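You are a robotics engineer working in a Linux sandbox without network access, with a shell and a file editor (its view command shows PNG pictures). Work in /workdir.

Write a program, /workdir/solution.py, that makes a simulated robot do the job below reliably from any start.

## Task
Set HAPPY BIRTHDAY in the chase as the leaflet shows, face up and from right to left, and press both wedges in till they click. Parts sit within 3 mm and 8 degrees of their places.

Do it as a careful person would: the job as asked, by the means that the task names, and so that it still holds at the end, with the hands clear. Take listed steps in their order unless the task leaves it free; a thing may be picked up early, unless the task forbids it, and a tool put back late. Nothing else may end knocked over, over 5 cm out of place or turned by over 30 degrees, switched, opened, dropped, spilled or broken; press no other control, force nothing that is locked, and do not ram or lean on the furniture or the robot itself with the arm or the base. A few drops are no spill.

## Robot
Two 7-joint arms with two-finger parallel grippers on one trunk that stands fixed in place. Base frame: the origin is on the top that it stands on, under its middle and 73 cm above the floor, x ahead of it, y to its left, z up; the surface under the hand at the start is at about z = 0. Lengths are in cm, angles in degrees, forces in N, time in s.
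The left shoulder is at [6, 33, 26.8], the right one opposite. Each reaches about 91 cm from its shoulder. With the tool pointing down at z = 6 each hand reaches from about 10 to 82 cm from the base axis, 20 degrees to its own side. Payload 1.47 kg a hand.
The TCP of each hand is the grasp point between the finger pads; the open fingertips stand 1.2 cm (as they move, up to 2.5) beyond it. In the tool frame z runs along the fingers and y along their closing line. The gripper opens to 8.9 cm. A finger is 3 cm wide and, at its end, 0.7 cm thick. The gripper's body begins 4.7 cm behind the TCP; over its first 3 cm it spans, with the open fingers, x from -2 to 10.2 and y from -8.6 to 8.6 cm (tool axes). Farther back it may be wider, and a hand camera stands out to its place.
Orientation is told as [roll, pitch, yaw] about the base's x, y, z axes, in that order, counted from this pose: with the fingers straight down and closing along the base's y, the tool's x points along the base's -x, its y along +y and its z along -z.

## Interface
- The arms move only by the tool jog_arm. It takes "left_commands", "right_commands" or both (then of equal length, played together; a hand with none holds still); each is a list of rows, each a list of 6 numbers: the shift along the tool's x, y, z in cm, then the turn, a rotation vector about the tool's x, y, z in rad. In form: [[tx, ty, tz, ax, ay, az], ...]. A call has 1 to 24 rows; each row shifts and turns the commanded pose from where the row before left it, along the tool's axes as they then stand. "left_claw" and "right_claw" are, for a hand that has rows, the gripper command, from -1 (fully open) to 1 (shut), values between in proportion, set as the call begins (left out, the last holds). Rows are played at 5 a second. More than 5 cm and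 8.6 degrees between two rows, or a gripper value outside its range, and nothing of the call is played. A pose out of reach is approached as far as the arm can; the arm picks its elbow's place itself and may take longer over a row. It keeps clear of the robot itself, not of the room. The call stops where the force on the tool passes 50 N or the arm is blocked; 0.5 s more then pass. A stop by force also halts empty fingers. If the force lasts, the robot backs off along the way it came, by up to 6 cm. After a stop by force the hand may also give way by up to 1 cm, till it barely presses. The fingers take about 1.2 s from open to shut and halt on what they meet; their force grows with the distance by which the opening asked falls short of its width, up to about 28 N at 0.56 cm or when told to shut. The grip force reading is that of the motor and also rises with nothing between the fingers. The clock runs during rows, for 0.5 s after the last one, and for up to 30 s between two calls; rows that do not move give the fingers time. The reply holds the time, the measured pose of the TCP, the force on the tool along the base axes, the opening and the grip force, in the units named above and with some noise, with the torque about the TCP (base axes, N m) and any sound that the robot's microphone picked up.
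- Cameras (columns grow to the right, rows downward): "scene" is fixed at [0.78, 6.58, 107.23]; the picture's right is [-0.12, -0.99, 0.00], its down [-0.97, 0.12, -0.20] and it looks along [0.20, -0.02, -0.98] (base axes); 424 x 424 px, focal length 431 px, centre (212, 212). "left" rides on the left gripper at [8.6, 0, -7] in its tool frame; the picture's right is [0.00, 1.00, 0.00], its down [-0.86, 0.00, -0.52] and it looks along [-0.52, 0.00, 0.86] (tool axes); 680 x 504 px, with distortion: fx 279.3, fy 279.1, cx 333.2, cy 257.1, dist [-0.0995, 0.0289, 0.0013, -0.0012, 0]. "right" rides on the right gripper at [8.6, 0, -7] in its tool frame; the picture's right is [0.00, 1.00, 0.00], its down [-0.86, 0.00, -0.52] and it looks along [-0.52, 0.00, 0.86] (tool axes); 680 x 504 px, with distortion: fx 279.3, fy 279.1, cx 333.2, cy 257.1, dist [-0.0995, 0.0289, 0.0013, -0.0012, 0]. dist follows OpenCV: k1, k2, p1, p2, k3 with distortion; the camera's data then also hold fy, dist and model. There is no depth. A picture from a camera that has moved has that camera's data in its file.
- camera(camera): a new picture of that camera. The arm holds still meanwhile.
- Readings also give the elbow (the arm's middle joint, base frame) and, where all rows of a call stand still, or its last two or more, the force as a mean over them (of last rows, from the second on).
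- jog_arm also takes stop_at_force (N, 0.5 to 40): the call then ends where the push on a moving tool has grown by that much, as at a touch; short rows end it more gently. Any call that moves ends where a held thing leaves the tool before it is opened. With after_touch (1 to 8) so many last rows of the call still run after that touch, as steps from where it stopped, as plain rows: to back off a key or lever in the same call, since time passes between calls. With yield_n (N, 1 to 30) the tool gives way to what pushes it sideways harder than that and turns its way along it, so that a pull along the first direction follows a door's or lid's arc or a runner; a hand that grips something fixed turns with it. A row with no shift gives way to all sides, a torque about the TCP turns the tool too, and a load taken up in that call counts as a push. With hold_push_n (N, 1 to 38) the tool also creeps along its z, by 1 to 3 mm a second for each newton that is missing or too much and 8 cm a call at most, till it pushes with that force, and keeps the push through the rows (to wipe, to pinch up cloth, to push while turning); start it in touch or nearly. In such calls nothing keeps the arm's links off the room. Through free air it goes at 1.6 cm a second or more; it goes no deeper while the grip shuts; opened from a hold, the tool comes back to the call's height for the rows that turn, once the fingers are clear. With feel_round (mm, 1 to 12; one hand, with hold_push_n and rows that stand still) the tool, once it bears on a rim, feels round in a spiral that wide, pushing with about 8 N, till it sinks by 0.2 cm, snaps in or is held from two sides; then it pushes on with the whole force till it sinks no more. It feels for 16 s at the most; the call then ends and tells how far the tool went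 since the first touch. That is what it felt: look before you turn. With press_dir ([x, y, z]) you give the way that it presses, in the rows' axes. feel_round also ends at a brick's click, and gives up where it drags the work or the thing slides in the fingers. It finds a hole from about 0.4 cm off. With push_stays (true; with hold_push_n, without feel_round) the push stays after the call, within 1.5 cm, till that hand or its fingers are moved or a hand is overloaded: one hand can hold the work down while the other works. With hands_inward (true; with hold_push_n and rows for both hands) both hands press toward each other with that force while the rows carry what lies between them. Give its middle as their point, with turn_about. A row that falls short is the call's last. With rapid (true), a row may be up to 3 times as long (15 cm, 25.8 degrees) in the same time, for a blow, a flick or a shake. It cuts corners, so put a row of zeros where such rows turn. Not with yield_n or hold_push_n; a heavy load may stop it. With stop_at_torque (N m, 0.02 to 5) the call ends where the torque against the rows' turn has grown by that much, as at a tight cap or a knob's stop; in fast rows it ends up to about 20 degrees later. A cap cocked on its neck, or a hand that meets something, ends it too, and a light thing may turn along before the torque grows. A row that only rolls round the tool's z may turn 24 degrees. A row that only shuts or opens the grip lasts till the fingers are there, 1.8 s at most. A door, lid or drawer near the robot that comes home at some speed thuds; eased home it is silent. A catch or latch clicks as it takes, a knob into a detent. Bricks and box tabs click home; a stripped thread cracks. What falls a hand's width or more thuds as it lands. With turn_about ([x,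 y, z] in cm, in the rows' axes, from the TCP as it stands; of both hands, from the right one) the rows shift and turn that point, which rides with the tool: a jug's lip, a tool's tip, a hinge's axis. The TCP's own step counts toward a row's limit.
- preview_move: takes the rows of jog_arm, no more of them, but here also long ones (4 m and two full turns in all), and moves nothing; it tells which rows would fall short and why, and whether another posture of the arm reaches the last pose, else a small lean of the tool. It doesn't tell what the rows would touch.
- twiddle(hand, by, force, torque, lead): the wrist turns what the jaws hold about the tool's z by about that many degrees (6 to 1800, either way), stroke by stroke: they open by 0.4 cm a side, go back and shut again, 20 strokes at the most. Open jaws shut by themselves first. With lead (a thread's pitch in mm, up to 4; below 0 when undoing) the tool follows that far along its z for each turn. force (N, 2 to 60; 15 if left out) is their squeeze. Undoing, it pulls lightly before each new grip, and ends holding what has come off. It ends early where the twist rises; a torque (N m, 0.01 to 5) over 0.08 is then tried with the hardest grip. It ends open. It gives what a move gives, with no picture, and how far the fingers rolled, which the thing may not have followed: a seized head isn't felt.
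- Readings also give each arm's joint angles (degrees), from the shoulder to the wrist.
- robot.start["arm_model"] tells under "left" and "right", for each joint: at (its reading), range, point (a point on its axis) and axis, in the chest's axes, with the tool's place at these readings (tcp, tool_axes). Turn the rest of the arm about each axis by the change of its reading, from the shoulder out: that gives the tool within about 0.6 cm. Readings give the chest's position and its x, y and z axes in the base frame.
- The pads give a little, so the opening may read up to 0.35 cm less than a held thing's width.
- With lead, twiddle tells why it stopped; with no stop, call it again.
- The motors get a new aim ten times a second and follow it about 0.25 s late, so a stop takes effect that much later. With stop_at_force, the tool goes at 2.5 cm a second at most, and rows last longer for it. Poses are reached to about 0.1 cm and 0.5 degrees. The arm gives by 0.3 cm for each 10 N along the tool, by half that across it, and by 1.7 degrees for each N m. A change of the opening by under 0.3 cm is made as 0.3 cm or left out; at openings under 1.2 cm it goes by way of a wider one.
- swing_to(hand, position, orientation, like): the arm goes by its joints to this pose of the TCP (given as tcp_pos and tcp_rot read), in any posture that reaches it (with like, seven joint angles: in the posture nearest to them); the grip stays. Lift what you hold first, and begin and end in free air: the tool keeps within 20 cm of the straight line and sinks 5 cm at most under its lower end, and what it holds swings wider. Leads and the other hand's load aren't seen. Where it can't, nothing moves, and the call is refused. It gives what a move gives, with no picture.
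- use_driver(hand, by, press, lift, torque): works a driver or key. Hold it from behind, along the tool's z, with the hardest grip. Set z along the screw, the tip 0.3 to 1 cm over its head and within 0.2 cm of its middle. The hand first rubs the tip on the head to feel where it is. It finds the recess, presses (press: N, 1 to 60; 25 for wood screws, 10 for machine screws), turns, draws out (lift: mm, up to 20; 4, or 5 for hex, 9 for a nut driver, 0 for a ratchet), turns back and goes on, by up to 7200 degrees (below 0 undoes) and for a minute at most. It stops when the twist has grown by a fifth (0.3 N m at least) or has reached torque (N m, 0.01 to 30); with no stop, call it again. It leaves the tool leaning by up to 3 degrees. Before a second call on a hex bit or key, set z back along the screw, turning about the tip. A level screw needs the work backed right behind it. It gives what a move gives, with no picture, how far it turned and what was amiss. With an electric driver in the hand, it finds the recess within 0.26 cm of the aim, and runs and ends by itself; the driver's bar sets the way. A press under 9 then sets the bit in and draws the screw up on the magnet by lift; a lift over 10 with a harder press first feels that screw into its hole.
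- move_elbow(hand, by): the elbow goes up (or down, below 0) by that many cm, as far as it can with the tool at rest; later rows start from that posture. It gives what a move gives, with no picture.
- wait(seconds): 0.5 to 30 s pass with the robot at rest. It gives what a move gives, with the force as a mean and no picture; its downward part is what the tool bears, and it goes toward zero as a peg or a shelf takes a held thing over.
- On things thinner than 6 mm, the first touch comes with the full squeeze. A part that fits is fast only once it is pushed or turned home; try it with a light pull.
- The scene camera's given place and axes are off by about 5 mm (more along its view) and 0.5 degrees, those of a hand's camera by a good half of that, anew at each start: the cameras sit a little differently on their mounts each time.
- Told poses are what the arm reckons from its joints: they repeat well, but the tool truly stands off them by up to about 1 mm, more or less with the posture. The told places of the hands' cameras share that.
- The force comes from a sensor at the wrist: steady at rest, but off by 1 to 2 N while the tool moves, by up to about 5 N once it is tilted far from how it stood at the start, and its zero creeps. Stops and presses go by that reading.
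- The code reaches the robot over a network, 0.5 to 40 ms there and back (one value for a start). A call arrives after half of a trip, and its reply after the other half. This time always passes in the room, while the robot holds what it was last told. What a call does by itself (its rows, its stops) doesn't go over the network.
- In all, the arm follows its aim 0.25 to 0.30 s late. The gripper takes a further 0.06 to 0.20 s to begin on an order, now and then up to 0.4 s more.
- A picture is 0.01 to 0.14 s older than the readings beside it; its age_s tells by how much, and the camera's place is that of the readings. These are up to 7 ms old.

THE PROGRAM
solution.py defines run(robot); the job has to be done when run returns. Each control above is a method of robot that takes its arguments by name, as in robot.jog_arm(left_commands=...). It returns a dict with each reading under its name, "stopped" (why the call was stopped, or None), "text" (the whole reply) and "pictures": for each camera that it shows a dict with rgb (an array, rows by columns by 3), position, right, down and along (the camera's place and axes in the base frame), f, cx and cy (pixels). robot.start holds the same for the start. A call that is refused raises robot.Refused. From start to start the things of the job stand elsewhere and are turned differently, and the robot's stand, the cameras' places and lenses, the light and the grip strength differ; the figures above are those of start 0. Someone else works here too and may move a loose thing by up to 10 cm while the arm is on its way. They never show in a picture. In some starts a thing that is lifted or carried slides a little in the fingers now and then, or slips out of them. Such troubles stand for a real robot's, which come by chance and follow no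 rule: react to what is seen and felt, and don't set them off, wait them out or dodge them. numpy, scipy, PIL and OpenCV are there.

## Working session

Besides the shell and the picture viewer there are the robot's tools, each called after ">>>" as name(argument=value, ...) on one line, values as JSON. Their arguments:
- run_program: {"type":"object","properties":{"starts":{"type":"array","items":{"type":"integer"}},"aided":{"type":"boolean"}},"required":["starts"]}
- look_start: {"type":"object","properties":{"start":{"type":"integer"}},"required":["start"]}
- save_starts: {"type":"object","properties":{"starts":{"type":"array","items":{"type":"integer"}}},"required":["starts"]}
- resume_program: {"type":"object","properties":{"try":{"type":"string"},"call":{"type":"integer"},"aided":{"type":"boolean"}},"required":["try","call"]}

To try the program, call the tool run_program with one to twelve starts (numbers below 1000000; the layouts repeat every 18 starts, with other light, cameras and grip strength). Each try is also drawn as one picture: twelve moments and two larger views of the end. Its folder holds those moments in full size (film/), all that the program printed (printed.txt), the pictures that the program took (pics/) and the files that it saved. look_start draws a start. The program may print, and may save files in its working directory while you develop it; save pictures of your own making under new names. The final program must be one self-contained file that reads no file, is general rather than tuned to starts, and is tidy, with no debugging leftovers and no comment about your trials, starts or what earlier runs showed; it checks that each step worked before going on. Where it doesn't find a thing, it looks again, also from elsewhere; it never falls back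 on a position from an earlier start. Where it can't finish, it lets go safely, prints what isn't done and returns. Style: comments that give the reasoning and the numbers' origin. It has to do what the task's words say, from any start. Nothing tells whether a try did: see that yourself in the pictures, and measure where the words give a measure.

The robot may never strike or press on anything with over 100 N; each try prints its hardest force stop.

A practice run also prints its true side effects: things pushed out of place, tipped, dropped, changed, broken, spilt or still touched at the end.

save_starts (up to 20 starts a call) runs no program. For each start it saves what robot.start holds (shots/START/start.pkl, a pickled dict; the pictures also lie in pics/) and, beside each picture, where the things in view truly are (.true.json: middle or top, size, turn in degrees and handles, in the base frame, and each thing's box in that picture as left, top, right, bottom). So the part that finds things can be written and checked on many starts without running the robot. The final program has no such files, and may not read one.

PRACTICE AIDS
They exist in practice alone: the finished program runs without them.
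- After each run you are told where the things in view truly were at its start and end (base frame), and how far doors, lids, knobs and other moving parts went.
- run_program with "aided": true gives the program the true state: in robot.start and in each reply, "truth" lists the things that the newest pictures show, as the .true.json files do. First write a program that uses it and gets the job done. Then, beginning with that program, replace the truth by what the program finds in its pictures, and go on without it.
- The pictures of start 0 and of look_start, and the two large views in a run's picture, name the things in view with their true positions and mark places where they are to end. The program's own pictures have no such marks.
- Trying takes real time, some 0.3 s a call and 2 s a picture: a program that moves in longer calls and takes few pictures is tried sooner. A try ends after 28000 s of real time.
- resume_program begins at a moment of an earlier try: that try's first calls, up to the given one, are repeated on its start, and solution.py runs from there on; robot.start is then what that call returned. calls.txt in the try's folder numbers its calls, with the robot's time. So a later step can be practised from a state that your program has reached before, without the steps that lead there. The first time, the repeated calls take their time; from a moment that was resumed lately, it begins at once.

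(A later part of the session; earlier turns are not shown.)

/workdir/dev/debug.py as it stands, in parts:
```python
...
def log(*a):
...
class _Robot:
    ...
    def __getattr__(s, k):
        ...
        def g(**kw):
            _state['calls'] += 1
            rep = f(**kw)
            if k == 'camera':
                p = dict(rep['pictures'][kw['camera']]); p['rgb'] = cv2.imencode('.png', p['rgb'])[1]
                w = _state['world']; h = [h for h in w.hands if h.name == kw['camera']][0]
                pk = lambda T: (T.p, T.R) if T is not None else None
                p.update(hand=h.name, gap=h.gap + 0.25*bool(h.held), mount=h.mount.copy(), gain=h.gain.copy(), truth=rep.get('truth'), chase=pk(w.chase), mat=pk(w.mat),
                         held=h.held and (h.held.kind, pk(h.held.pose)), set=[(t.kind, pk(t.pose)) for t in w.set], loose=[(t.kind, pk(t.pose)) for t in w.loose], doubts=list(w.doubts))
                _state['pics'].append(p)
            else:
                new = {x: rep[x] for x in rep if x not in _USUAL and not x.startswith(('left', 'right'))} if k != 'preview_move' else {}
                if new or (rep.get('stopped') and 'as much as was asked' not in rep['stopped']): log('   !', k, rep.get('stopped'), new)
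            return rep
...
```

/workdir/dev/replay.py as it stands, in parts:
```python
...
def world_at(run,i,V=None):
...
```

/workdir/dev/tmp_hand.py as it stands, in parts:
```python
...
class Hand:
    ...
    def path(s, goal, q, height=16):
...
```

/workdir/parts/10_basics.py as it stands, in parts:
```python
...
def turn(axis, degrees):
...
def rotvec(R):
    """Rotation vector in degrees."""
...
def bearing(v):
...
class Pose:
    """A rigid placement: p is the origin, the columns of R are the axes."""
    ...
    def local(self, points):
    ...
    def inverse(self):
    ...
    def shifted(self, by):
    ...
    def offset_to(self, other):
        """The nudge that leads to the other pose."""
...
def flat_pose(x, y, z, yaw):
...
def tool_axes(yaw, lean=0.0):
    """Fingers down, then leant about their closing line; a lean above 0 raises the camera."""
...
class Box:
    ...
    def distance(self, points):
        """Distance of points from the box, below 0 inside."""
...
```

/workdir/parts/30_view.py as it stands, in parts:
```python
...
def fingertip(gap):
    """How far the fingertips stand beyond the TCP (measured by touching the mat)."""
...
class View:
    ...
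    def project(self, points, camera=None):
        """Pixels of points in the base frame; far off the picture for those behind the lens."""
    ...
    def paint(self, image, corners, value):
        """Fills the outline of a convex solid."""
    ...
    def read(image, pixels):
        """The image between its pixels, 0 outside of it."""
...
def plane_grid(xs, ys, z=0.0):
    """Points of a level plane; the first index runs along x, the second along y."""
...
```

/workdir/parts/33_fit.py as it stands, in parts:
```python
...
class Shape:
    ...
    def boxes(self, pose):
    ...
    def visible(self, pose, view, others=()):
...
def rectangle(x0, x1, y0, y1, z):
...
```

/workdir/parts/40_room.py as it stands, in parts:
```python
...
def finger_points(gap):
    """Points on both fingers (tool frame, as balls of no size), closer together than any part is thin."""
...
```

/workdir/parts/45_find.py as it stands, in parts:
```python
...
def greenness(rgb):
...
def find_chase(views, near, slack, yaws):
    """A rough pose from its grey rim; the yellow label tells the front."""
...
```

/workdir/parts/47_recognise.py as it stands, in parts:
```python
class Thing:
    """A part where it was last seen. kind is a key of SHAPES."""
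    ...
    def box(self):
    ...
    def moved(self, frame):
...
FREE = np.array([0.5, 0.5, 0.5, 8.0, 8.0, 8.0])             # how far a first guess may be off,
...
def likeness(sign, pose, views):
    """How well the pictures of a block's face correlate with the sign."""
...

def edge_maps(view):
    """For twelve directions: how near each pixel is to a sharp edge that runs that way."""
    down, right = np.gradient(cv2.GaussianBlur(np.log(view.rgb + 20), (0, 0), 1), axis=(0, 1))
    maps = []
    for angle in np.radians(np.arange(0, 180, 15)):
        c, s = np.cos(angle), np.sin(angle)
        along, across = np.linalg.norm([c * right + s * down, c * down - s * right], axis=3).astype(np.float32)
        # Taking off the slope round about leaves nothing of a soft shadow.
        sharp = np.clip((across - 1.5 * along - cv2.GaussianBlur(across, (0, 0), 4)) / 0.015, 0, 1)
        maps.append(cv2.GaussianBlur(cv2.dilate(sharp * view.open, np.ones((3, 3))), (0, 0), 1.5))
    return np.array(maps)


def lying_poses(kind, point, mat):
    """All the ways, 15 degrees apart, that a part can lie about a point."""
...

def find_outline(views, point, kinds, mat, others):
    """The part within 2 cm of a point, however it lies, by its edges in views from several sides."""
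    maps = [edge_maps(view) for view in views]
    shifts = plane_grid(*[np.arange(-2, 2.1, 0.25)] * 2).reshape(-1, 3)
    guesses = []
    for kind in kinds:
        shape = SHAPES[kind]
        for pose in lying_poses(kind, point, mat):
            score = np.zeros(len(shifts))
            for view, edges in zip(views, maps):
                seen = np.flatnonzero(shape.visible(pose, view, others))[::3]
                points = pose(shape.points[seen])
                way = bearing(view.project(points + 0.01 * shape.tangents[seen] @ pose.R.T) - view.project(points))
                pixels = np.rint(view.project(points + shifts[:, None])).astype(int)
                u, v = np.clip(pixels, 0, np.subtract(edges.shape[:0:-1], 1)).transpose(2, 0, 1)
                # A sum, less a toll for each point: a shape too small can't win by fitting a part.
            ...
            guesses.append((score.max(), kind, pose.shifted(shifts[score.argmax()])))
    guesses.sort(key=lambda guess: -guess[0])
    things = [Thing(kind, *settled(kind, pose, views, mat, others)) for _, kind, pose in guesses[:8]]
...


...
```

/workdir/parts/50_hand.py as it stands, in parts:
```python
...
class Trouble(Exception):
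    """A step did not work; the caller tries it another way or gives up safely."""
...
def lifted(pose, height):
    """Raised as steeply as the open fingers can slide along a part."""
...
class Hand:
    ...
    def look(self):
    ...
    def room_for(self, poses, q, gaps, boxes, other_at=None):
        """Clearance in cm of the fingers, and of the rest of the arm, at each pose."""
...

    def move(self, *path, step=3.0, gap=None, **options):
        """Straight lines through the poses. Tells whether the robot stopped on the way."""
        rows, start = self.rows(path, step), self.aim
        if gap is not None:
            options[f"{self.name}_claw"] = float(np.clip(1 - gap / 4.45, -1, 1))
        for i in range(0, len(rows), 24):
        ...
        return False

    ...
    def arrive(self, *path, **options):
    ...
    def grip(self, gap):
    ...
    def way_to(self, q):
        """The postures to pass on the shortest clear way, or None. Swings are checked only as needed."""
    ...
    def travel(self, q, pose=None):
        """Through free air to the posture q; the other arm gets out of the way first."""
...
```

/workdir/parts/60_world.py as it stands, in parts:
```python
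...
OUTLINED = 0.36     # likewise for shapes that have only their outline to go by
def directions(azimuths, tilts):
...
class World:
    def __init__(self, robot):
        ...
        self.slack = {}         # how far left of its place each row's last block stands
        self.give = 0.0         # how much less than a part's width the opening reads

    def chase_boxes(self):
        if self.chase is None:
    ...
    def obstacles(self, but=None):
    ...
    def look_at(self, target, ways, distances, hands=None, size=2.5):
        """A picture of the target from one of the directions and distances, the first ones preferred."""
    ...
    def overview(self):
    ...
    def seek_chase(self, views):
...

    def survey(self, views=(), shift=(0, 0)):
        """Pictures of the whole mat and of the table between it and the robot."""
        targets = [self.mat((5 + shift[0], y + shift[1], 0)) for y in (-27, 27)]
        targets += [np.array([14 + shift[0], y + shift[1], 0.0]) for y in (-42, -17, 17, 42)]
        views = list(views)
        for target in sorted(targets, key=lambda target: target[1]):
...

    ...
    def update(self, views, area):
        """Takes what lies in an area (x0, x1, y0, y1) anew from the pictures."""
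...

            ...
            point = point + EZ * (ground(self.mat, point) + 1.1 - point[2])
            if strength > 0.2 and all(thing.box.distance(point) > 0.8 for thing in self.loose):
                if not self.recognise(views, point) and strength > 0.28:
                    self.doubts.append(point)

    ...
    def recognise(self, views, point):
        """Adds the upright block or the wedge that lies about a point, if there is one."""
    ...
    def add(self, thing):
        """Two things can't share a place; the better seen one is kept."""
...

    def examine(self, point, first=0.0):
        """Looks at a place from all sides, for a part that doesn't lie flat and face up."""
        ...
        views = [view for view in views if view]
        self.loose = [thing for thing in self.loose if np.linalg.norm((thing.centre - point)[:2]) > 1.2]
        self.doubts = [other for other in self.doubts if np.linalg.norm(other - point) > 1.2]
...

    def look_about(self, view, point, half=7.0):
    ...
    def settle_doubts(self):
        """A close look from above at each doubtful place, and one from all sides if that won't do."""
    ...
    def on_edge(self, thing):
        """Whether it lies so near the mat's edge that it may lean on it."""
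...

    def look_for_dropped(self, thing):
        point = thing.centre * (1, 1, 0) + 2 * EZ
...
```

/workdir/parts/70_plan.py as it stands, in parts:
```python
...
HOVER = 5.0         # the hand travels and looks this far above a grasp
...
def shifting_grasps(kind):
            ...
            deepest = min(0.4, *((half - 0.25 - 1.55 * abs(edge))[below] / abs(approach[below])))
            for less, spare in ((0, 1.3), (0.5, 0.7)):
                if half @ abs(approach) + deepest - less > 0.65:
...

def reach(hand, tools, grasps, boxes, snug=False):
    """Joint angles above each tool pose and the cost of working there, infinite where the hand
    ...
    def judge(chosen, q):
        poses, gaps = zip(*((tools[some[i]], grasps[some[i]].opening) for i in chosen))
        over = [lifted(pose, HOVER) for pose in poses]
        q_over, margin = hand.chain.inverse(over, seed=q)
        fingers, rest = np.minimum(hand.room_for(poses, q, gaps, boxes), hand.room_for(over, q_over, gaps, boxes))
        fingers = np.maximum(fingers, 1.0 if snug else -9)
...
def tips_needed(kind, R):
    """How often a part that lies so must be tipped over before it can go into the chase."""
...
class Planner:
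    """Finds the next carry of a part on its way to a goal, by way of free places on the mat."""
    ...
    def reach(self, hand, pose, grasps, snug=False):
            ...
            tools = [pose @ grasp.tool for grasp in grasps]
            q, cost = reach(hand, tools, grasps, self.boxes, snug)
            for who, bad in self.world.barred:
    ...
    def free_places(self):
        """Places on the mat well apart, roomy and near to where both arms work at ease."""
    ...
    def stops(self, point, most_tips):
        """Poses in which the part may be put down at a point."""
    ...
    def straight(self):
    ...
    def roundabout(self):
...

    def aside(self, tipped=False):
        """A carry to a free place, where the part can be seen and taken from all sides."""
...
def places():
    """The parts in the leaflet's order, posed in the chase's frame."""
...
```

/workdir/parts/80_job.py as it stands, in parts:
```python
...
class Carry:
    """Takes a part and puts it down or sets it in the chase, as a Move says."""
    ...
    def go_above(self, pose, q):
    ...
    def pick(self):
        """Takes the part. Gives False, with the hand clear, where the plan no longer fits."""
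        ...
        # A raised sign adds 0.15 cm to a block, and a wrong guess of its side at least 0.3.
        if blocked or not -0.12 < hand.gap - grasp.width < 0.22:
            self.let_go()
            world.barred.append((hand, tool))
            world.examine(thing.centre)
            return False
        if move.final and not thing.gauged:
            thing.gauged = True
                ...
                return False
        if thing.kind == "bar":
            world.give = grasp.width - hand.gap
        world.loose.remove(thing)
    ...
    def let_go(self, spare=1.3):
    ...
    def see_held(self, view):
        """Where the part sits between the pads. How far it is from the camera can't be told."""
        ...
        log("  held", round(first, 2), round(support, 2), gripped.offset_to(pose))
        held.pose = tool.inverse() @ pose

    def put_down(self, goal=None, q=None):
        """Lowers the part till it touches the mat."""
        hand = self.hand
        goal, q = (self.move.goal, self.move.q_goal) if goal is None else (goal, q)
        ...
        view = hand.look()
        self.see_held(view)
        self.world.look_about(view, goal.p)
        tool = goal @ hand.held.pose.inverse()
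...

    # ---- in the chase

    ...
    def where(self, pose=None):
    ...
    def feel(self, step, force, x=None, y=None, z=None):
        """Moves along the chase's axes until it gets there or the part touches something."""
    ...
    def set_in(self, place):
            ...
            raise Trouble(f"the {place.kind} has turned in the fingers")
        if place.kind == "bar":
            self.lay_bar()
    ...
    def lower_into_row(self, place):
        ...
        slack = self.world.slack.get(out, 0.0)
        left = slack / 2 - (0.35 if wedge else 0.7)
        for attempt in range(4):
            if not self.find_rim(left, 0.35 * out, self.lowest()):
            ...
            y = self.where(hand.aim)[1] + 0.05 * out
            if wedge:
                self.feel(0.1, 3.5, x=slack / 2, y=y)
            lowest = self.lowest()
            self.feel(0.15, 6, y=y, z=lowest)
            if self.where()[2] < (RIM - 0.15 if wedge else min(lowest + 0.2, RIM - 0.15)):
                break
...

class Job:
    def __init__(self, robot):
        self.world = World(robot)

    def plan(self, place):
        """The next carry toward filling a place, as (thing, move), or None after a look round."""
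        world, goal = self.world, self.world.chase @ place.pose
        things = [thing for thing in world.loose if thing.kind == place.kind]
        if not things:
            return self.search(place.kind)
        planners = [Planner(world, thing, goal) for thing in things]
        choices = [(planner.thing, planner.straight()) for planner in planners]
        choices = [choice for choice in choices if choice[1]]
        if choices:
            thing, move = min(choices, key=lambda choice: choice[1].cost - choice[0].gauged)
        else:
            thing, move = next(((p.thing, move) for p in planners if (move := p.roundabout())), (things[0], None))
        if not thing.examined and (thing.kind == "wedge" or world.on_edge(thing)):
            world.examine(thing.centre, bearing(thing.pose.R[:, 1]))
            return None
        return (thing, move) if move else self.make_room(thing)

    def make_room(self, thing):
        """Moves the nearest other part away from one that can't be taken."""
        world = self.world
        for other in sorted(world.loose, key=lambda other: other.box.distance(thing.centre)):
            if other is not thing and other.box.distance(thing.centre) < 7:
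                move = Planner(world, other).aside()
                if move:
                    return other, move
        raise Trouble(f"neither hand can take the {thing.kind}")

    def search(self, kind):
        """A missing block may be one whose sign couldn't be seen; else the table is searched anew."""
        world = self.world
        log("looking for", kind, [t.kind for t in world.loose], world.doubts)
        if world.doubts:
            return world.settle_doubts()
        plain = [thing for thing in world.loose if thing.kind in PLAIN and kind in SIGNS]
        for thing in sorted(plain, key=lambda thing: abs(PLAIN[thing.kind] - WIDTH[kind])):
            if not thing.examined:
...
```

```bash
cd /workdir && cat > dev/ed.py <<'E'
def sub(p,a,b,cnt=1):
    p='/workdir/parts/'+p; s=open(p).read(); assert s.count(a)>=1,(p,a); open(p,'w').write(s.replace(a,b,cnt))
def between(p,a,b,new):
    p='/workdir/parts/'+p; s=open(p).read(); i=s.index(a); j=s.index(b,i) if b else len(s); open(p,'w').write(s[:i]+new+s[j:])
E
python3 - <<'E'
import sys; sys.path.insert(0,'dev')
from ed import *
p='47_recognise.py'
between(p,"def find_outline(","    guesses.sort(key=lambda guess: -guess[0])",'''def edge_points(shape, pose, view, others, every):
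    """Some of a shape's visible edge points, and the edge map that each of them belongs in."""
    seen = np.flatnonzero(shape.visible(pose, view, others))[::every]
    points = pose(shape.points[seen])
    way = bearing(view.project(points + 0.01 * shape.tangents[seen] @ pose.R.T) - view.project(points))
    return points, np.rint(way / 15).astype(int) % 12


def cells(view, points):
    """The rows and columns of the pixels at which points are seen."""
    pixels = np.clip(np.rint(view.project(points)).astype(int), 0, np.subtract(view.open.shape[::-1], 1))
    return pixels[..., 1], pixels[..., 0]


def votes(shape, pose, shifts, views, maps, others):
    """For each shift of the pose, how well the shape's edges lie on those in the pictures."""
    score = np.zeros(len(shifts))
    for view, edges in zip(views, maps):
        points, ways = edge_points(shape, pose, view, others, 3)
        # A sum, less a toll for each point: a shape too small can't win by fitting a part.
        score += (edges[(ways, *cells(view, points + shifts[:, None]))] - TOLL).sum(1)
    return score


def find_outline(views, point, kinds, mat, others):
    """The part within 2 cm of a point, however it lies, by its edges in views from several sides."""
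    maps = [edge_maps(view) for view in views]
    shifts = plane_grid(*[np.arange(-2, 2.1, 0.25)] * 2).reshape(-1, 3)
    guesses = []
    for kind in kinds:
        for pose in lying_poses(kind, point, mat):
            score = votes(SHAPES[kind], pose, shifts, views, maps, others)
            guesses.append((score.max(), kind, pose.shifted(shifts[score.argmax()])))
''')
sub(p,"def edge_maps(view):","TOLL = 0.2          # about what an edge map holds at a place taken at random\n\n\ndef edge_maps(view):")
open('parts/48_astray.py','w').write('''

# ---------------------------------------------------------------- a part that fell on the chase

def strangeness(view, ground_points, warm_solids):
    """1 where wood or red shows in place of the grey chase or the green mat, and -0.5 where
    these show, for no part can be there."""
    warm = np.clip((-0.04 - greenness(view.rgb)) / 0.08, 0, 1)
    cool = np.zeros(warm.shape, np.float32)
    view.paint(cool, ground_points, 1)
    for corners in warm_solids:
        view.paint(cool, corners, 0)
    return (view.open * (warm * cool - 0.5 * (1 - warm))).astype(np.float32)


def all_turns():
    """Turns of a box, about 15 degrees apart: its z axis on a spiral over half the sphere."""
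    for k, yaw in itertools.product(range(92), range(0, 180, 15)):
        yield turn(EZ, 137.5 * k) @ turn(EY, np.degrees(np.arccos(1 - k / 91))) @ turn(EZ, yaw - 137.5 * k)


def find_astray(views, kind, chase, mat, known):
    """The part that lies in or on the chase beside the known ones, in any pose, or None."""
    frame, shape = Thing("chase", chase), SHAPES[kind]
    around = mat(plane_grid(np.arange(-14.5, 15), np.arange(-36.5, 37), MAT_TOP)).reshape(-1, 3)
    around = np.r_[around[frame.box.distance(around) < 7], frame.box.corners()]
    marks = [chase(rectangle(-4.2, 4.2, -5, -3.6, RIM)), chase(rectangle(-BED[0], -6.8, -BED[1], BED[1], 0))]
    strange = [strangeness(view, around, marks + [thing.box.corners(0.2) for thing in known]) for view in views]
    solids = frame.shape.boxes(chase) + [thing.box for thing in known]

    def depth(points):
        return -np.min([box.distance(points) for box in solids], 0)

    # The middle of a part shows as strange from all sides that see it.
    middles = chase(np.mgrid[-11.5:11.6:0.3, -6.3:6.4:0.3, 0.6:3.9:0.3].reshape(3, -1).T)
    middles = middles[depth(middles) < -0.55]
    blobs = [cv2.GaussianBlur(image, (0, 0), 8) for image in strange]
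    merit = sum(blob[cells(view, middles)] for view, blob in zip(views, blobs))
    log("  astray merit", round(float(merit.max()), 2), chase.local(middles[merit.argmax()]))
    if merit.max() < 0.3:
        return None
    middle = middles[merit.argmax()]
    solids = [box for box in solids if box.distance(middle) < 4]

    maps = [edge_maps(view) for view in views]
    for view, edges in zip(views, maps):
        for thing in (frame, *known):           # their edges speak neither for nor against
            points, ways = edge_points(thing.shape, thing.pose, view, solids, 1)
            for way, row, column in zip(ways, *cells(view, points)):
                edges[way, max(0, row - 2):row + 3, max(0, column - 2):column + 3] = TOLL
    shifts = np.mgrid[(slice(-0.9, 1, 0.3),) * 3].reshape(3, -1).T
    centre = (shape.low + shape.high) / 2
    inside = centre + 0.75 * (shape.corners - centre)
    guesses = []
    for R in all_turns():
        pose = Pose(middle - chase.R @ R @ centre, chase.R @ R)
        points = pose(inside) + shifts[:, None]
        free = depth(points).max(1) < 0.1
        if free.any():
            score = votes(shape, pose, shifts[free], views, maps, solids)
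            score += sum(image[cells(view, points[free])].sum(1) for view, image in zip(views, strange))
            guesses.append((score.max(), pose.shifted(shifts[free][score.argmax()])))
    guesses.sort(key=lambda guess: -guess[0])
    things = [Thing(kind, *fit(shape, pose, views, FREE, solids, reach=4)) for _, pose in guesses[:12]]
    return max(things, key=lambda thing: thing.score - depth(thing.pose(shape.points)).max(), default=None)
''')

p='60_world.py'
sub(p,'''        self.give = 0.0         # how much less than a part's width the opening reads
''','''        self.give = 0.0         # how much less than a part's width the opening reads
        self.clicks = 0         # how many the microphone has picked up
''')
sub(p,'''    def survey(self, views=(), shift=(0, 0)):
        """Pictures of the whole mat and of the table between it and the robot."""
        targets = [self.mat((5 + shift[0], y + shift[1], 0)) for y in (-27, 27)]
        targets += [np.array([14 + shift[0], y + shift[1], 0.0]) for y in (-42, -17, 17, 42)]
''','''    def survey(self, views):
        """Pictures of the whole mat and of the table between it and the robot, each time from other places."""
        shift = min(self.surveys, 1) * turn(EZ, 150 * self.surveys) @ (7, 0, 0)
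        self.surveys += 1
        targets = [self.mat((5, y, 0)) + shift for y in (-27, 27)] + [(14, y, 0) + shift for y in (-42, -17, 17, 42)]
''')
sub(p,"        self.clicks = 0 ","        self.surveys = 0\n        self.clicks = 0 ")
sub(p,'''            if strength > 0.2 and all(thing.box.distance(point) > 0.8 for thing in self.loose):
                if not self.recognise(views, point) and strength > 0.28:
''','''            # The longer something is searched for, the fainter the spots that are looked into.
            faint = 0.28 * 0.7 ** (self.surveys - 1)
            if strength > 0.7 * faint and all(thing.box.distance(point) > 0.8 for thing in self.loose):
                if not self.recognise(views, point) and strength > faint:
''')
sub(p,'''        if thing.kind == "bar":
            again = find_bar''','''        if self.on_chase(thing):
            again = Thing(thing.kind, *fit(thing.shape, thing.pose, views, FREE / 10, screens, reach=2))
        elif thing.kind == "bar":
            again = find_bar''')
between(p,"    def examine(","        self.loose = [thing for thing in self.loose if np.linalg",'''    def look_round(self, point, first, tilts, distances, size=2.5):
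        views = [self.look_at(point, directions([first + azimuth + by for by in (0, 20, -20)], tilts), distances, size=size)
                 for azimuth in range(0, 360, 90)]
        return [view for view in views if view]

    def examine(self, point, first=0.0):
        """Looks at a place from all sides, for a part that doesn't lie flat and face up."""
        views = self.look_round(point, first, (55, 42, 28), (17, 22))
''')
between(p,"    def look_for_dropped(",None,'''    def on_chase(self, thing):
        return Thing("chase", self.chase).box.distance(thing.centre * (1, 1, 0) + 2 * EZ) < 0.3

    def look_down(self, point, size=9.0):
        return self.look_at(point, directions(range(0, 360, 60), (10, 25)), (26, 32), size=size)

    def look_for_dropped(self, thing):
        """Searches below the place where a part was last held, and the chase if that is near."""
        point, before = thing.centre * (1, 1, 0) + 2 * EZ, len(self.loose)
        view = self.look_down(point)
        if view:
            self.look_about(view, point, 14)
        if len(self.loose) <= before and Thing("chase", self.chase).box.distance(point) < 12:
            self.search_chase(thing.kind, point)

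    def search_chase(self, kind, near):
        """Looks the chase over from all sides for a part that is not in its place."""
        point = self.chase(np.clip(self.chase.local(near), (-7, -2, 2), (7, 2, 2)))
        views = self.look_round(point, bearing(self.chase.R[:, 0]) + 45, (42, 28), (20, 25), 5)
        views += filter(None, [self.look_at(point, directions(range(0, 360, 60), (5, 15)), (20, 25), size=7)])
        self.loose = [thing for thing in self.loose if not self.on_chase(thing)]
        if kind in SIGNS:
            kind = min(PLAIN, key=lambda plain: abs(PLAIN[plain] - WIDTH[kind]))
        known = [part.moved(self.chase) for part in self.set] + self.loose
        thing = find_astray(views, kind, self.chase, self.mat, known)
        log("  astray", thing and (round(thing.score, 2), self.chase.local(thing.centre), rotvec(self.chase.R.T @ thing.pose.R)))
        if thing and thing.score > OUTLINED:
            self.add(thing)

    def see_chase(self, view):
        """Brings the chase's pose up to date; tells whether it is about where it was."""
        screens = [part.moved(self.chase).box for part in self.set]
        pose, support = fit(SHAPES["chase"], self.chase, [view], (0.3, 0.3, 0.02, 0.05, 0.05, 0.5), screens, reach=4)
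        log("  chase", round(support, 2), self.chase.offset_to(pose))
        # Where it is, 0.6 to 0.85 of its edges are borne out.
        if support > 0.45:
            self.chase = flat_pose(*pose.p[:2], MAT_TOP + FLOOR, bearing(pose.R[:, 0]))
        return support > 0.45

    def follow_chase(self):
        """Finds the chase anew, for it may have been moved with all that is in it."""
        self.seek_chase(self.overview())
        view = self.look_down(self.chase.p)
        if view:
            self.chase = find_chase([view], self.chase, 1, np.arange(-3, 3.1, 0.5))[0]
        if not (view and self.see_chase(view)):
            raise Trouble("the chase can't be made out")

    def offset_of(self, part, view):
        """How far along its row a set part is seen from its place; None if it doesn't stand there."""
        home = self.chase @ part.pose
        screens = SHAPES["chase"].boxes(self.chase) + [other.moved(self.chase).box for other in self.set if other is not part]
        fits = [fit(part.shape, home @ Pose((x, 0, 0)), [view], (0.3, 0.1, 0.02, 0.5, 0.5, 2), screens, axes=home.R)
                for x in (0, -0.4, -0.8)]
        pose, support = max(fits, key=lambda one: one[1])
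        off = home.offset_to(pose)
        log("  sits", part.kind, round(support, 2), part.kind in SIGNS and round(likeness(part.kind, pose, [view]), 2), off)
        # Parts that stand well have a support of 0.55 and more, and their signs a likeness of 0.75.
        good = support > 0.4 and (part.kind not in SIGNS or likeness(part.kind, pose, [view]) > 0.55)
        return off[0] if good and abs(off[1]) < 0.3 and abs(off[5]) < 7 else None

    def see_set(self, part, view):
        """Whether the part that was just let go stands in its row; a second look is from above."""
        self.set.append(part)
        self.see_chase(view)
        off = self.offset_of(part, view)
        if off is None and (view := self.look_down(self.chase(part.pose.p), 5)):
            off = self.offset_of(part, view)
        if off is None:
            self.set.remove(part)
        elif part.kind in SIGNS:
            self.slack[np.sign(part.pose.p[1])] = min(0.0, off)
        return off is not None
''')

p='80_job.py'
sub(p,'''        if blocked or not -0.12 < hand.gap - grasp.width < 0.22:
            self.let_go()
            world.barred.append((hand, tool))
            world.examine(thing.centre)
            return False
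''','''        # Where it is only taken elsewhere, to be looked at again, that doesn't matter.
        if blocked or abs(hand.gap - grasp.width - 0.05) > (0.17 if move.final else 0.5):
            self.let_go()
            world.barred.append((hand, tool))
            world.look_again(thing)
            return False
''')
sub('60_world.py','''    def see_chase(self, view):''','''    def look_again(self, thing):
        if self.on_chase(thing):
            self.search_chase(thing.kind, thing.centre)
        else:
            self.examine(thing.centre)

    def see_chase(self, view):''')
sub(p,'''        held.pose = tool.inverse() @ pose

''','''        held.pose = tool.inverse() @ pose
        view.paint(view.open, held.moved(tool).box.corners(0.3), 0)
        return support

''')
between(p,"    def put_down(","    # ---- in the chase",'''    def put_down(self, goal, q):
        """Lowers the part till it touches the mat."""
        world, hand = self.world, self.hand
        self.go_above(goal, q)
        view = hand.look()
        self.see_held(view)
        world.look_about(view, goal.p)
        if min((thing.box.distance(goal(self.thing.shape.points)).min() for thing in world.loose), default=9) < 1:
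            raise Trouble("something has been put where the part was to go")
        tool = goal @ hand.held.pose.inverse()
        if np.linalg.norm(rotvec(tool.R.T @ hand.aim.R)) > 12:
            tool = goal @ self.grasp.tool
        # It stops short of the mat where the part has slid up, by no more than the fingertips' room.
        spare = tool(finger_points(hand.gap)[:, :3])[:, 2].min() - MAT_TOP - 0.05
        hand.move(lifted(tool, -np.clip(spare, 0, 0.3)), step=0.4, stop_at_force=4)
        thing = hand.held.moved(hand.pose)
        log("  put", goal.offset_to(thing.pose))
        self.let_go()
        thing.pose = Pose(thing.pose.p + EZ * (goal.p[2] - thing.pose.p[2]), goal.R)
        world.add(thing)

    def put_away(self):
        """Puts the part on any free place, as it now sits in the fingers."""
        self.grasp = copy.copy(self.grasp)
        self.grasp.tool = self.hand.held.pose.inverse()
        place = Planner(self.world, self.hand.held).resting_place(self.hand, self.grasp)
        if place is None:
            raise Trouble(f"there is no place to put the {self.thing.kind} down")
        self.put_down(*place)

''')
between(p,"        self.see_held(view)\n        if not world.see_chase",'        if place.kind == "bar":','''        support = self.see_held(view)
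        if not world.see_chase(view):
            raise ChaseMoved("the chase is not where it was")
        self.home = world.chase @ place.pose @ hand.held.pose.inverse()
        if support < 0.4 or np.linalg.norm(rotvec(self.home.R.T @ hand.aim.R)) > 15:
            raise Trouble(f"the {place.kind} has turned in the fingers")
''')
sub('50_hand.py','''ROOMY = ''','''class ChaseMoved(Trouble):
    """The chase has to be found again."""


ROOMY = ''')
sub(p,'''        left = slack / 2 - (0.35 if wedge else 0.7)
''','''        left = slack - 0.4 if wedge else slack / 2 - 0.7
''')
sub(p,'''            if wedge:
                self.feel(0.1, 3.5, x=slack / 2, y=y)
            lowest = self.lowest()
            self.feel(0.15, 6, y=y, z=lowest)
''','''            # Its slot is 0.14 cm wider than a wedge, which finds it by touching the last block.
            if wedge:
                self.feel(0.08, 4, x=0.3, y=y)
            lowest = self.lowest()
            self.feel(0.15, 6, x=self.where(hand.aim)[0] - 0.07 * wedge, y=y, z=lowest)
''')
between(p,"class Job:",None,'''class Job:
    def __init__(self, robot):
        self.world = World(robot)
        self.carry = None
        self.chores = []        # what has to be seen to before the work goes on
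        self.clicked = []       # the wedges that have been heard to click

    def plan(self, place):
        """The next carry toward filling a place, as (thing, move), or None after a look round."""
        world, goal = self.world, self.world.chase @ place.pose
        for thing in filter(world.on_chase, world.loose):
            move = Planner(world, thing).aside() or Planner(world, thing).aside(tipped=True)
            return (thing, move) if move else self.make_room(thing)
        things = [thing for thing in world.loose if thing.kind == place.kind]
        if not things:
            return self.search(place.kind)
        planners = [Planner(world, thing, goal) for thing in things]
        choices = [(planner.thing, planner.straight()) for planner in planners]
        choices = [choice for choice in choices if choice[1]]
        if choices:
            thing, move = min(choices, key=lambda choice: choice[1].cost - choice[0].gauged)
        else:
            thing, move = next(((p.thing, move) for p in planners if (move := p.roundabout())), (things[0], None))
        if not thing.examined and (thing.kind == "wedge" or world.on_edge(thing)):
            world.examine(thing.centre, bearing(thing.pose.R[:, 1]))
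            return None
        return (thing, move) if move else self.make_room(thing)

    def make_room(self, thing):
        """For a part that can't be taken: a closer look, or its nearest neighbour is moved away."""
        world = self.world
        log("make room", thing.kind, thing.centre, world.doubts)
        if world.doubts:
            return world.settle_doubts()
        for other in sorted(world.loose, key=lambda other: other.box.distance(thing.centre)):
            if other is not thing and other.box.distance(thing.centre) < 7:
                move = Planner(world, other).aside()
                if move:
                    return other, move
        world.barred.clear()
        world.look_again(thing)
        raise Trouble(f"neither hand can take the {thing.kind}")

    def search(self, kind):
        """A missing block may be one whose sign couldn't be seen; else the table is searched anew."""
        world = self.world
        log("looking for", kind, [t.kind for t in world.loose], world.doubts)
        if world.doubts:
            return world.settle_doubts()
        plain = [thing for thing in world.loose if thing.kind in PLAIN and kind in SIGNS]
        for thing in sorted(plain, key=lambda thing: abs(PLAIN[thing.kind] - WIDTH[kind])):
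            if not thing.examined:
                world.examine(thing.centre)
                return None
            # If no sign shows from any side, it lies on it.
            move = Planner(world, thing).aside(tipped=True) or Planner(world, thing).aside()
            if move:
                thing.examined = False
                return thing, move
        world.survey(world.overview())
        return None

    def step(self, place):
        """One look or one carry toward filling a place."""
        world, chosen = self.world, self.plan(place)
        if chosen:
            carry = self.carry = Carry(world, *chosen)
            if not carry.pick():
                return
            if not carry.move.final:
                carry.put_down(carry.move.goal, carry.move.q_goal)
                return
            clicks = world.clicks
            carry.set_in(place)
            if not world.see_set(place, carry.hand.look()):
                self.chores.append(functools.partial(world.search_chase, place.kind, world.chase(place.pose.p)))
            elif world.clicks > clicks and place.kind == "wedge":
                self.clicked.append(place)

    def press(self, wedge):
        """Presses a wedge home with the shut fingertips."""
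        world = self.world
        head = (world.chase @ wedge.pose)((0, 0, wedge.shape.high[2]))
        # Shut, the fingertips have about the shape of the wedge's head.
        tools = [Pose(head + fingertip(0) * EZ, tool_axes(bearing(world.chase.R[:, 0]) + yaw)) for yaw in (90, -90)]
        choices = []
        for hand in world.hands:
            above, cost = reach(hand, tools, [0.0] * len(tools), world.obstacles(), snug=True)
            choices += [(price + abs(q - hand.joints).max() / 200, hand, q, tool) for price, q, tool in zip(cost, above, tools)]
        price, hand, q, tool = min(choices, key=lambda choice: choice[0])
        if not np.isfinite(price):
            raise Trouble("neither hand can reach the wedge")
        hand.grip(0)
        hand.travel(q, lifted(tool, HOVER))
        before = world.chase
        if not world.see_chase(hand.look()):
            raise ChaseMoved("the chase is not where it was")
        tool, clicks = world.chase @ before.inverse() @ tool, world.clicks
        hand.arrive(lifted(tool, 2.6))
        hand.move(lifted(tool, -0.2), step=0.25, stop_at_force=3)
        log("  wedge top", hand.pose.p - tool.p)
        # On its catch it stands 0.1 cm high, and with its tip on the rim 0.9.
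        seated = hand.pose.p[2] - tool.p[2] < 0.7
        # It clicks only under a straight push, so the tool gives way to any force from the side.
        for push in (10, 18, 26, 32, 38, 38) if seated else ():
            if world.clicks == clicks:
                hand.move(hand.aim, rests=6, hold_push_n=push, yield_n=2)
                log("  press", push, hand.pose.p - tool.p, hand.force, world.readings.get("heard"))
        hand.aim = hand.pose
        hand.move(lifted(tool, HOVER))
        if world.clicks > clicks:
            self.clicked.append(wedge)
        elif not seated:
            world.set.remove(wedge)
            world.search_chase("wedge", head)
        else:
            raise Trouble("the wedge has not clicked")

    def done(self, place):
        return place in (self.clicked if place.kind == "wedge" else self.world.set)

    def persist(self, goal_reached, action, tries):
        """Repeats an action, and between tries sees to whatever went wrong. Tells whether it worked."""
        world = self.world
        for _ in range(tries):
            try:
                if self.carry and self.carry.hand.held:
                    self.carry.put_away()
                elif self.chores:
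                    self.chores[0]()
                    del self.chores[0]
                elif goal_reached():
                    return True
                else:
                    action()
            except Trouble as trouble:
                print(f"Trying again: {trouble}")
                log("TROUBLE", trouble)
                if isinstance(trouble, Dropped):
                    log("DROPPED", trouble.thing.centre, world.chase.local(trouble.thing.centre))
                    self.chores.append(functools.partial(world.look_for_dropped, trouble.thing))
                elif isinstance(trouble, ChaseMoved):
                    self.chores.append(world.follow_chase)
        return False

    def fill(self, place):
        def action():
            (self.press if place in self.world.set else self.step)(place)
        return self.persist(lambda: self.done(place), action, 30)

    def work(self):
        world, parts = self.world, places()
        if self.persist(lambda: world.surveys > 0, world.get_bearings, 4):
            log([(t.kind, round(float(t.score), 2)) for t in self.world.loose], self.world.doubts)
            # The leaflet's order is kept, so the work ends at a part that can't be set.
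            if all(self.fill(place) for place in parts):
                view = world.look_down(world.chase.p)
                world.see_chase(view)
                for part in parts:
                    world.offset_of(part, view)
        self.chores.clear()
        self.persist(lambda: all(hand.parked for hand in world.hands), world.overview, 5)
        missing = [place.kind for place in parts if not self.done(place)]
        print(f"Not done: {', '.join(missing)}." if missing else "HAPPY BIRTHDAY is set and both wedges have clicked.")


def run(robot):
    Job(robot).work()
''')
p='50_hand.py'
sub(p,'''    def move(self, *path, step=3.0, gap=None, **options):
        """Straight lines through the poses. Tells whether the robot stopped on the way."""
        rows, start = self.rows(path, step), self.aim
''','''    def move(self, *path, step=3.0, gap=None, rests=0, **options):
        """Straight lines through the poses, then rows at rest. Tells whether the robot stopped on the way."""
        rows, start = self.rows(path, step) + [[0.0] * 6] * rests, self.aim
''')
p='70_plan.py'
sub(p,"def reach(hand, tools, grasps, boxes, snug=False):","def reach(hand, tools, gaps, boxes, snug=False):")
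sub(p,'''        poses, gaps = zip(*((tools[some[i]], grasps[some[i]].opening) for i in chosen))
''','''        poses, wide = zip(*((tools[some[i]], gaps[some[i]]) for i in chosen))
''')
sub(p,"hand.room_for(poses, q, gaps, boxes), hand.room_for(over, q_over, gaps, boxes))","hand.room_for(poses, q, wide, boxes), hand.room_for(over, q_over, wide, boxes))")
sub(p,"q, cost = reach(hand, tools, grasps, self.boxes, snug)","q, cost = reach(hand, tools, [grasp.opening for grasp in grasps], self.boxes, snug)")
sub(p,'''    def aside(self''','''    def resting_place(self, hand, grasp):
        """Where a part that is already held can be put down: its pose and the posture above it."""
        grasps, choices = [grasp], []
        for point in self.free_places():
            for stop in self.stops(point, 2):
                q, cost = self.reach(hand, stop, grasps)
                choices.append((cost[0] + 3 * tips_needed(self.thing.kind, stop.R), stop, q[0]))
        cost, stop, q = min(choices, key=lambda choice: choice[0], default=(np.inf, None, None))
        return (stop, q) if np.isfinite(cost) else None

    def aside(self''')
sub(p,"            for less, spare in ((0, 1.3), (0.5, 0.7)):","            for less, spare in ((0, 1.3), (0.5, 0.7), (0.85, 0.6)):")
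s=open('dev/debug.py').read().replace("not x.startswith(('left', 'right'))","not x.startswith(('left', 'right', 'stopped', 'the '))")
s=s.replace("            rep = f(**kw)\n","""            try: rep = f(**kw)
            except s.Refused as e: log('   ! refused', k, str(e)[:200]); raise
""").replace("p.update(hand=h.name,","p.update(joints=[x.joints for x in w.hands], hand=h.name,")
open('dev/debug.py','w').write(s)
E
python3 dev/build.py dev/debug.py && python3 -m pyflakes solution.py 2>/dev/null | head; cat > tmp/z.py <<'E'
import sys,time; sys.path.insert(0,'/workdir/dev')
from replay import *
V=None
for i,kind,slot in ((57,'T',11),):
    w,V=world_at('019_start16',i,V); w.set=places()[:slot]
    things=[t for t in w.loose if t.kind==kind]; print(kind,[t.centre for t in things])
    for k in range(4):
        t0=time.time(); ms=[(lambda p:p.straight() or p.roundabout())(Planner(w,t,w.chase@places()[slot].pose)) for t in things]; m=min([m for m in ms if m],key=lambda m:m.cost)
        h=m.hand; tool=m.start@m.grasp.tool; t1=time.time()
        way=h.way_to(m.q_start)
        print(' ',h.name,round(m.cost,1),m.final,m.q_start.round(),'way',way if way is None else np.round(way),round(t1-t0,1),round(time.time()-t1,1))
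        w.barred.append((h,tool))
E
python3 tmp/z.py
```

```text
T [array([  7.85, -20.3 ,   1.08])]
  right 2.3 False [123. -34.   0. 174. -21.  70. 156.] way None 3.4 1.0
  right 2.3 False [123. -34.   0. 174. -21.  70. -24.] way None 3.7 1.0
  right 3.5 False [ 36. -55.  50. 173.  37.  78. -24.] way [] 4.0 0.0
  right 3.5 False [128. -18.   0. 168. -23.  72. 164.] way None 4.1 1.4
```

>>> run_program(starts=[2,6,0,13])

```text
start 2: the program ran to its end; ended at 1397 s after 758 calls; force stops 0; side effects: none; picture: runs/021_start2/film.png
truly, at the start (base frame, cm): type chase middle [29.5, -12.0, 1.9], turned -90.0 degrees; spacing bar middle [44.3, -10.2, 1.6], turned -63.0 degrees; star block middle [46.9, -25.4, 2.1], turned -22.0 degrees; letter h block middle [39.7, 11.4, 2.1], turned 158.0 degrees; letter a block middle [28.4, 3.4, 2.1], turned 155.0 degrees; letter p block middle [35.9, 26.6, 1.0], turned 3.0 degrees; letter p block middle [47.5, -40.8, 2.1], turned 24.0 degrees; letter y block middle [24.0, 25.8, 1.8], turned -29.0 degrees; star block middle [15.7, 20.8, 1.2], turned 56.0 degrees; letter b block middle [46.3, 24.1, 2.1], turned -31.0 degrees; letter i block middle [40.3, -32.9, 2.1], turned 104.0 degrees; letter r block middle [15.4, -25.7, 1.2], turned -30.0 degrees; letter t block middle [21.1, -36.1, 2.1], turned -127.0 degrees; letter h block middle [40.4, -47.0, 2.1], turned -165.0 degrees; letter d block middle [30.1, -43.5, 2.1], turned 62.0 degrees; letter a block middle [32.9, -37.4, 2.1], turned -82.0 degrees
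truly, at the end (base frame, cm): type chase middle [29.5, -12.0, 1.9], turned -90.0 degrees; spacing bar middle [29.5, -12.1, 2.7], turned -90.0 degrees; star block middle [31.7, -19.1, 3.2], turned -90.0 degrees; letter h block middle [31.7, -16.8, 3.2], turned 90.0 degrees; letter a block middle [31.7, -14.8, 3.2], turned -90.0 degrees; letter p block middle [31.7, -10.8, 3.2], turned -90.0 degrees; letter p block middle [31.7, -12.8, 3.2], turned -90.0 degrees; letter y block middle [27.3, -6.1, 3.2], turned -90.0 degrees; star block middle [31.6, -6.5, 3.2], turned 90.0 degrees; letter b block middle [27.3, -19.4, 3.2], turned -90.0 degrees; letter i block middle [27.3, -17.8, 3.2], turned 90.0 degrees; letter r block middle [27.3, -16.1, 3.2], turned -90.0 degrees; letter t block middle [27.4, -14.1, 3.2], turned -90.0 degrees; letter h block middle [27.4, -12.1, 3.2], turned 90.0 degrees; letter d block middle [27.4, -10.1, 3.2], turned -90.0 degrees; letter a block middle [27.3, -8.1, 3.2], turned -90.0 degrees
Looking from elsewhere: the right arm finds no clear way
Looking from elsewhere: the right arm finds no clear way
Looking from elsewhere: the right arm finds no clear way
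Looking from elsewhere: the right arm finds no clear way
Looking from elsewhere: the right arm finds no clear way
Looking from elsewhere: the right arm finds no clear way
Looking from elsewhere: the left arm finds no clear way
Looking from elsewhere: the right arm has no way there
Looking from elsewhere: the right arm finds no clear way
Looking from elsewhere: the right arm finds no clear way
Looking from elsewhere: the right arm finds no clear way
Looking from elsewhere: the right arm finds no clear way
Looking from elsewhere: the right arm finds no clear way
Looking from elsewhere: the right arm finds no clear way
Looking from elsewhere: the right arm finds no clear way
Looking from elsewhere: the right arm finds no clear way
Looking from elsewhere: the right arm finds no clear way
Looking from elsewhere: the right arm finds no clear way
Looking from elsewhere: the right arm finds no clear way
Looking from elsewhere: the right arm finds no clear way
Looking from elsewhere: the right arm finds no clear way
Looking from elsewhere: the right arm finds no clear way
Looking from elsewhere: the right arm finds no clear way
Looking from elsewhere: the right arm finds no clear way
Looking from elsewhere: the right arm finds no clear way
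Trying again: the right arm finds no clear way
Trying again: the right arm finds no clear way
Trying again: the right arm finds no clear way
Trying again: the right arm finds no clear way
Trying again: the right arm finds no clear way
Trying again: the right arm finds no clear way
Trying again: the right arm finds no clear way
Trying again: the right arm finds no clear way
Trying again: the right arm finds no clear way
Trying again: the right arm finds no clear way
Trying again: the right arm finds no clear way
Trying again: the right arm finds no clear way
Trying again: the right arm finds no clear way
Trying again: the R slipped out of the fingers
HAPPY BIRTHDAY is set and both wedges have clicked.

start 6: the program ran to its end; ended at 170 s after 77 calls; force stops 0; side effects: type bar is still touched; picture: runs/021_start6/film.png
truly, at the start (base frame, cm): type chase middle [24.5, -17.0, 1.9], turned -90.0 degrees; spacing bar middle [42.1, 2.2, 1.6], turned -106.0 degrees; star block middle [40.9, -27.3, 2.1], turned -52.0 degrees; letter h block middle [34.1, 8.4, 2.1], turned -113.0 degrees; letter a block middle [12.5, -12.5, 1.0], turned -168.0 degrees; letter p block middle [26.7, 17.4, 2.1], turned 148.0 degrees; letter p block middle [43.6, -41.8, 2.1], turned -163.0 degrees; letter y block middle [15.9, 5.3, 2.1], turned 77.0 degrees; star block middle [8.4, 12.2, 1.2], turned -153.0 degrees; letter b block middle [43.2, 19.9, 2.1], turned 150.0 degrees; letter i block middle [43.8, -19.7, 2.1], turned -69.0 degrees; letter t block middle [3.3, -20.4, 1.2], turned -145.0 degrees; letter h block middle [38.5, -51.9, 2.1], turned -6.0 degrees; letter d block middle [31.6, -53.0, 2.1], turned -73.0 degrees; letter a block middle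 [33.4, -44.8, 2.1], turned 117.0 degrees; letter y block middle [10.0, -9.4, 1.2], turned 137.0 degrees
truly, at the end (base frame, cm): type chase middle [24.5, -17.0, 1.9], turned -90.0 degrees; spacing bar middle [23.7, -18.2, 3.2], turned 90.0 degrees; star block middle [40.9, -27.3, 2.1], turned -52.0 degrees; letter h block middle [34.1, 8.4, 2.1], turned -113.0 degrees; letter a block middle [12.5, -12.5, 1.0], turned -168.0 degrees; letter p block middle [26.7, 17.4, 2.1], turned 148.0 degrees; letter p block middle [43.6, -41.8, 2.1], turned -163.0 degrees; letter y block middle [15.9, 5.3, 2.1], turned 77.0 degrees; star block middle [8.4, 12.2, 1.2], turned -153.0 degrees; letter b block middle [43.2, 19.9, 2.1], turned 150.0 degrees; letter i block middle [43.8, -19.7, 2.1], turned -69.0 degrees; letter r block middle [6.5, -41.5, 1.2], turned 12.0 degrees; letter t block middle [3.3, -20.4, 1.2], turned -145.0 degrees; letter h block middle [38.5, -51.9, 2.1], turned -6.0 degrees; letter d block middle [31.6, -53.0, 2.1], turned -73.0 degrees; letter a block middle [33.4, -44.8, 2.1], turned 117.0 degrees
Trying again: the bar does not go into its notches
Trying again: there is no place to put the bar down
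Trying again: there is no place to put the bar down
Trying again: there is no place to put the bar down
Trying again: there is no place to put the bar down
Trying again: there is no place to put the bar down
Trying again: there is no place to put the bar down
Trying again: there is no place to put the bar down
Trying again: there is no place to put the bar down
Trying again: there is no place to put the bar down
Trying again: there is no place to put the bar down
Trying again: there is no place to put the bar down
Trying again: there is no place to put the bar down
Trying again: there is no place to put the bar down
Trying again: there is no place to put the bar down
Trying again: there is no place to put the bar down
Trying again: there is no place to put the bar down
Trying again: there is no place to put the bar down
Trying again: there is no place to put the bar down
Trying again: there is no place to put the bar down
Trying again: there is no place to put the bar down
Trying again: there is no place to put the bar down
Trying again: there is no place to put the bar down
Trying again: there is no place to put the bar down
Trying again: there is no place to put the bar down
Trying again: there is no place to put the bar down
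Trying again: there is no place to put the bar down
Trying again: there is no place to put the bar down
Trying again: there is no place to put the bar down
Trying again: there is no place to put the bar down
Trying again: there is no place to put the bar down
Trying again: there is no place to put the bar down
Trying again: there is no place to put the bar down
Trying again: there is no place to put the bar down
Trying again: there is no place to put the bar down
Not done: bar, star, H, A, P, P, Y, star, B, I, R, T, H, D, A, Y, wedge, wedge.

start 0: the program ran to its end; ended at 812 s after 529 calls; force stops 0; side effects: none; picture: runs/021_start0/film.png
truly, at the start (base frame, cm): type chase middle [30.4, -0.1, 1.9], turned -104.0 degrees; spacing bar middle [47.9, 11.7, 1.6], turned -80.0 degrees; star block middle [37.5, -14.5, 2.1], turned 178.0 degrees; letter h block middle [41.5, 29.7, 2.1], turned -77.0 degrees; letter a block middle [15.8, 7.9, 1.2], turned -41.0 degrees; letter p block middle [38.6, 23.2, 2.1], turned 95.0 degrees; letter p block middle [46.5, -30.3, 2.1], turned -71.0 degrees; letter y block middle [10.4, 19.2, 1.2], turned -121.0 degrees; star block middle [21.8, 34.4, 2.1], turned -71.0 degrees; letter b block middle [32.9, 32.7, 2.1], turned -65.0 degrees; letter i block middle [43.4, -20.5, 2.1], turned 28.0 degrees; letter r block middle [21.8, -14.6, 2.1], turned 15.0 degrees; letter t block middle [21.8, -28.0, 2.1], turned 178.0 degrees; letter h block middle [46.1, -34.8, 2.1], turned 89.0 degrees; letter d block middle [39.1, -36.7, 2.1], turned -70.0 degrees; letter a block middle [32.1, -36.7, 2.1], turned -58.0 degrees
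truly, at the end (base frame, cm): type chase middle [30.4, -0.1, 1.9], turned -104.0 degrees; spacing bar middle [30.4, -0.2, 2.7], turned 76.0 degrees; star block middle [30.8, -7.5, 3.2], turned 76.0 degrees; letter h block middle [31.4, -5.3, 3.2], turned -104.0 degrees; letter a block middle [31.9, -3.3, 3.2], turned -104.0 degrees; letter p block middle [32.8, 0.5, 3.2], turned -104.0 degrees; letter p block middle [32.3, -1.4, 3.2], turned -104.0 degrees; letter y block middle [29.8, 6.1, 3.2], turned -104.0 degrees; star block middle [33.9, 4.7, 3.2], turned 76.0 degrees; letter b block middle [26.5, -6.8, 3.2], turned -104.0 degrees; letter i block middle [26.9, -5.2, 3.2], turned -104.0 degrees; letter r block middle [27.3, -3.6, 3.2], turned -104.0 degrees; letter t block middle [27.8, -1.6, 3.2], turned -104.0 degrees; letter h block middle [28.3, 0.3, 3.2], turned -104.0 degrees; letter d block middle [28.8, 2.3, 3.2], turned -104.0 degrees; letter a block middle [29.3, 4.2, 3.2], turned -104.0 degrees
Trying again: the right arm has no way there
Trying again: the right arm has no way there
Trying again: the right arm has no way there
Trying again: the right arm has no way there
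Trying again: the wedge slipped out of the fingers
HAPPY BIRTHDAY is set and both wedges have clicked.

start 13: the program ran to its end; ended at 1993 s after 1077 calls; force stops 0; side effects: towel basket was pushed out of place; picture: runs/021_start13/film.png
truly, at the start (base frame, cm): type chase middle [29.5, -22.0, 1.9], turned -90.0 degrees; spacing bar middle [43.8, -22.5, 1.6], turned 60.0 degrees; star block middle [42.2, -40.5, 2.1], turned 13.0 degrees; letter h block middle [44.0, 12.3, 2.1], turned 51.0 degrees; letter a block middle [17.7, -21.6, 1.3], turned -114.0 degrees; letter p block middle [36.8, 11.7, 2.1], turned 0.0 degrees; letter p block middle [44.7, -47.1, 2.1], turned 172.0 degrees; letter y block middle [20.2, 16.5, 1.2], turned -115.0 degrees; star block middle [11.2, 15.3, 1.2], turned 5.0 degrees; letter b block middle [47.1, 3.3, 2.1], turned 73.0 degrees; letter i block middle [36.4, -36.3, 2.1], turned -27.0 degrees; letter r block middle [13.3, -41.4, 1.2], turned 141.0 degrees; letter t block middle [26.0, -48.5, 2.1], turned -96.0 degrees; letter h block middle [38.7, -51.0, 2.1], turned -18.0 degrees; letter d block middle [45.3, -57.6, 2.1], turned -140.0 degrees; letter a block middle [37.5, -45.2, 2.1], turned -142.0 degrees
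truly, at the end (base frame, cm): type chase middle [29.2, -24.7, 1.9], turned -90.0 degrees; spacing bar middle [29.2, -24.7, 2.7], turned -90.0 degrees; star block middle [31.2, -31.7, 3.2], turned -90.0 degrees; letter h block middle [27.0, -24.2, 3.2], turned -90.0 degrees; letter a block middle [39.8, 1.3, 1.9], turned -2.0 degrees; letter p block middle [31.3, -23.1, 3.2], turned -90.0 degrees; letter p block middle [31.3, -25.1, 3.2], turned -90.0 degrees; letter y block middle [31.3, -21.0, 3.2], turned -89.0 degrees; star block middle [31.3, -18.6, 3.2], turned 90.0 degrees; letter b block middle [27.0, -32.0, 3.2], turned -90.0 degrees; letter i block middle [27.0, -30.4, 3.2], turned -91.0 degrees; letter r block middle [27.0, -28.7, 3.2], turned -91.0 degrees; letter t block middle [27.0, -26.6, 3.2], turned -90.0 degrees; letter h block middle [31.2, -29.4, 3.2], turned 90.0 degrees; letter d block middle [58.0, -44.0, 1.2], turned 89.0 degrees; letter a block middle [31.3, -27.3, 3.2], turned -91.0 degrees
Trying again: the D slipped out of the fingers
Looking from elsewhere: the right arm finds no clear way
Looking from elsewhere: the right arm finds no clear way
Looking from elsewhere: the right arm finds no clear way
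Looking from elsewhere: the right arm finds no clear way
Looking from elsewhere: the right arm has no way there
Looking from elsewhere: the right arm finds no clear way
Looking from elsewhere: the right arm finds no clear way
Looking from elsewhere: the right arm finds no clear way
Looking from elsewhere: the right arm finds no clear way
Looking from elsewhere: the right arm finds no clear way
Trying again: the right arm finds no clear way
Looking from elsewhere: the right arm finds no clear way
Looking from elsewhere: the right arm finds no clear way
Looking from elsewhere: the right arm finds no clear way
Looking from elsewhere: the right arm finds no clear way
Looking from elsewhere: the right arm finds no clear way
Looking from elsewhere: the right arm finds no clear way
Looking from elsewhere: the right arm finds no clear way
Looking from elsewhere: the left arm was held up on its way
Looking from elsewhere: the left arm was held up on its way
Looking from elsewhere: the right arm finds no clear way
Looking from elsewhere: the right arm finds no clear way
Looking from elsewhere: the right arm finds no clear way
Looking from elsewhere: the right arm finds no clear way
Looking from elsewhere: the right arm finds no clear way
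Looking from elsewhere: the right arm finds no clear way
Looking from elsewhere: the right arm finds no clear way
Looking from elsewhere: the right arm finds no clear way
Trying again: neither hand can take the I
Not done: D, A, Y, wedge, wedge.
```

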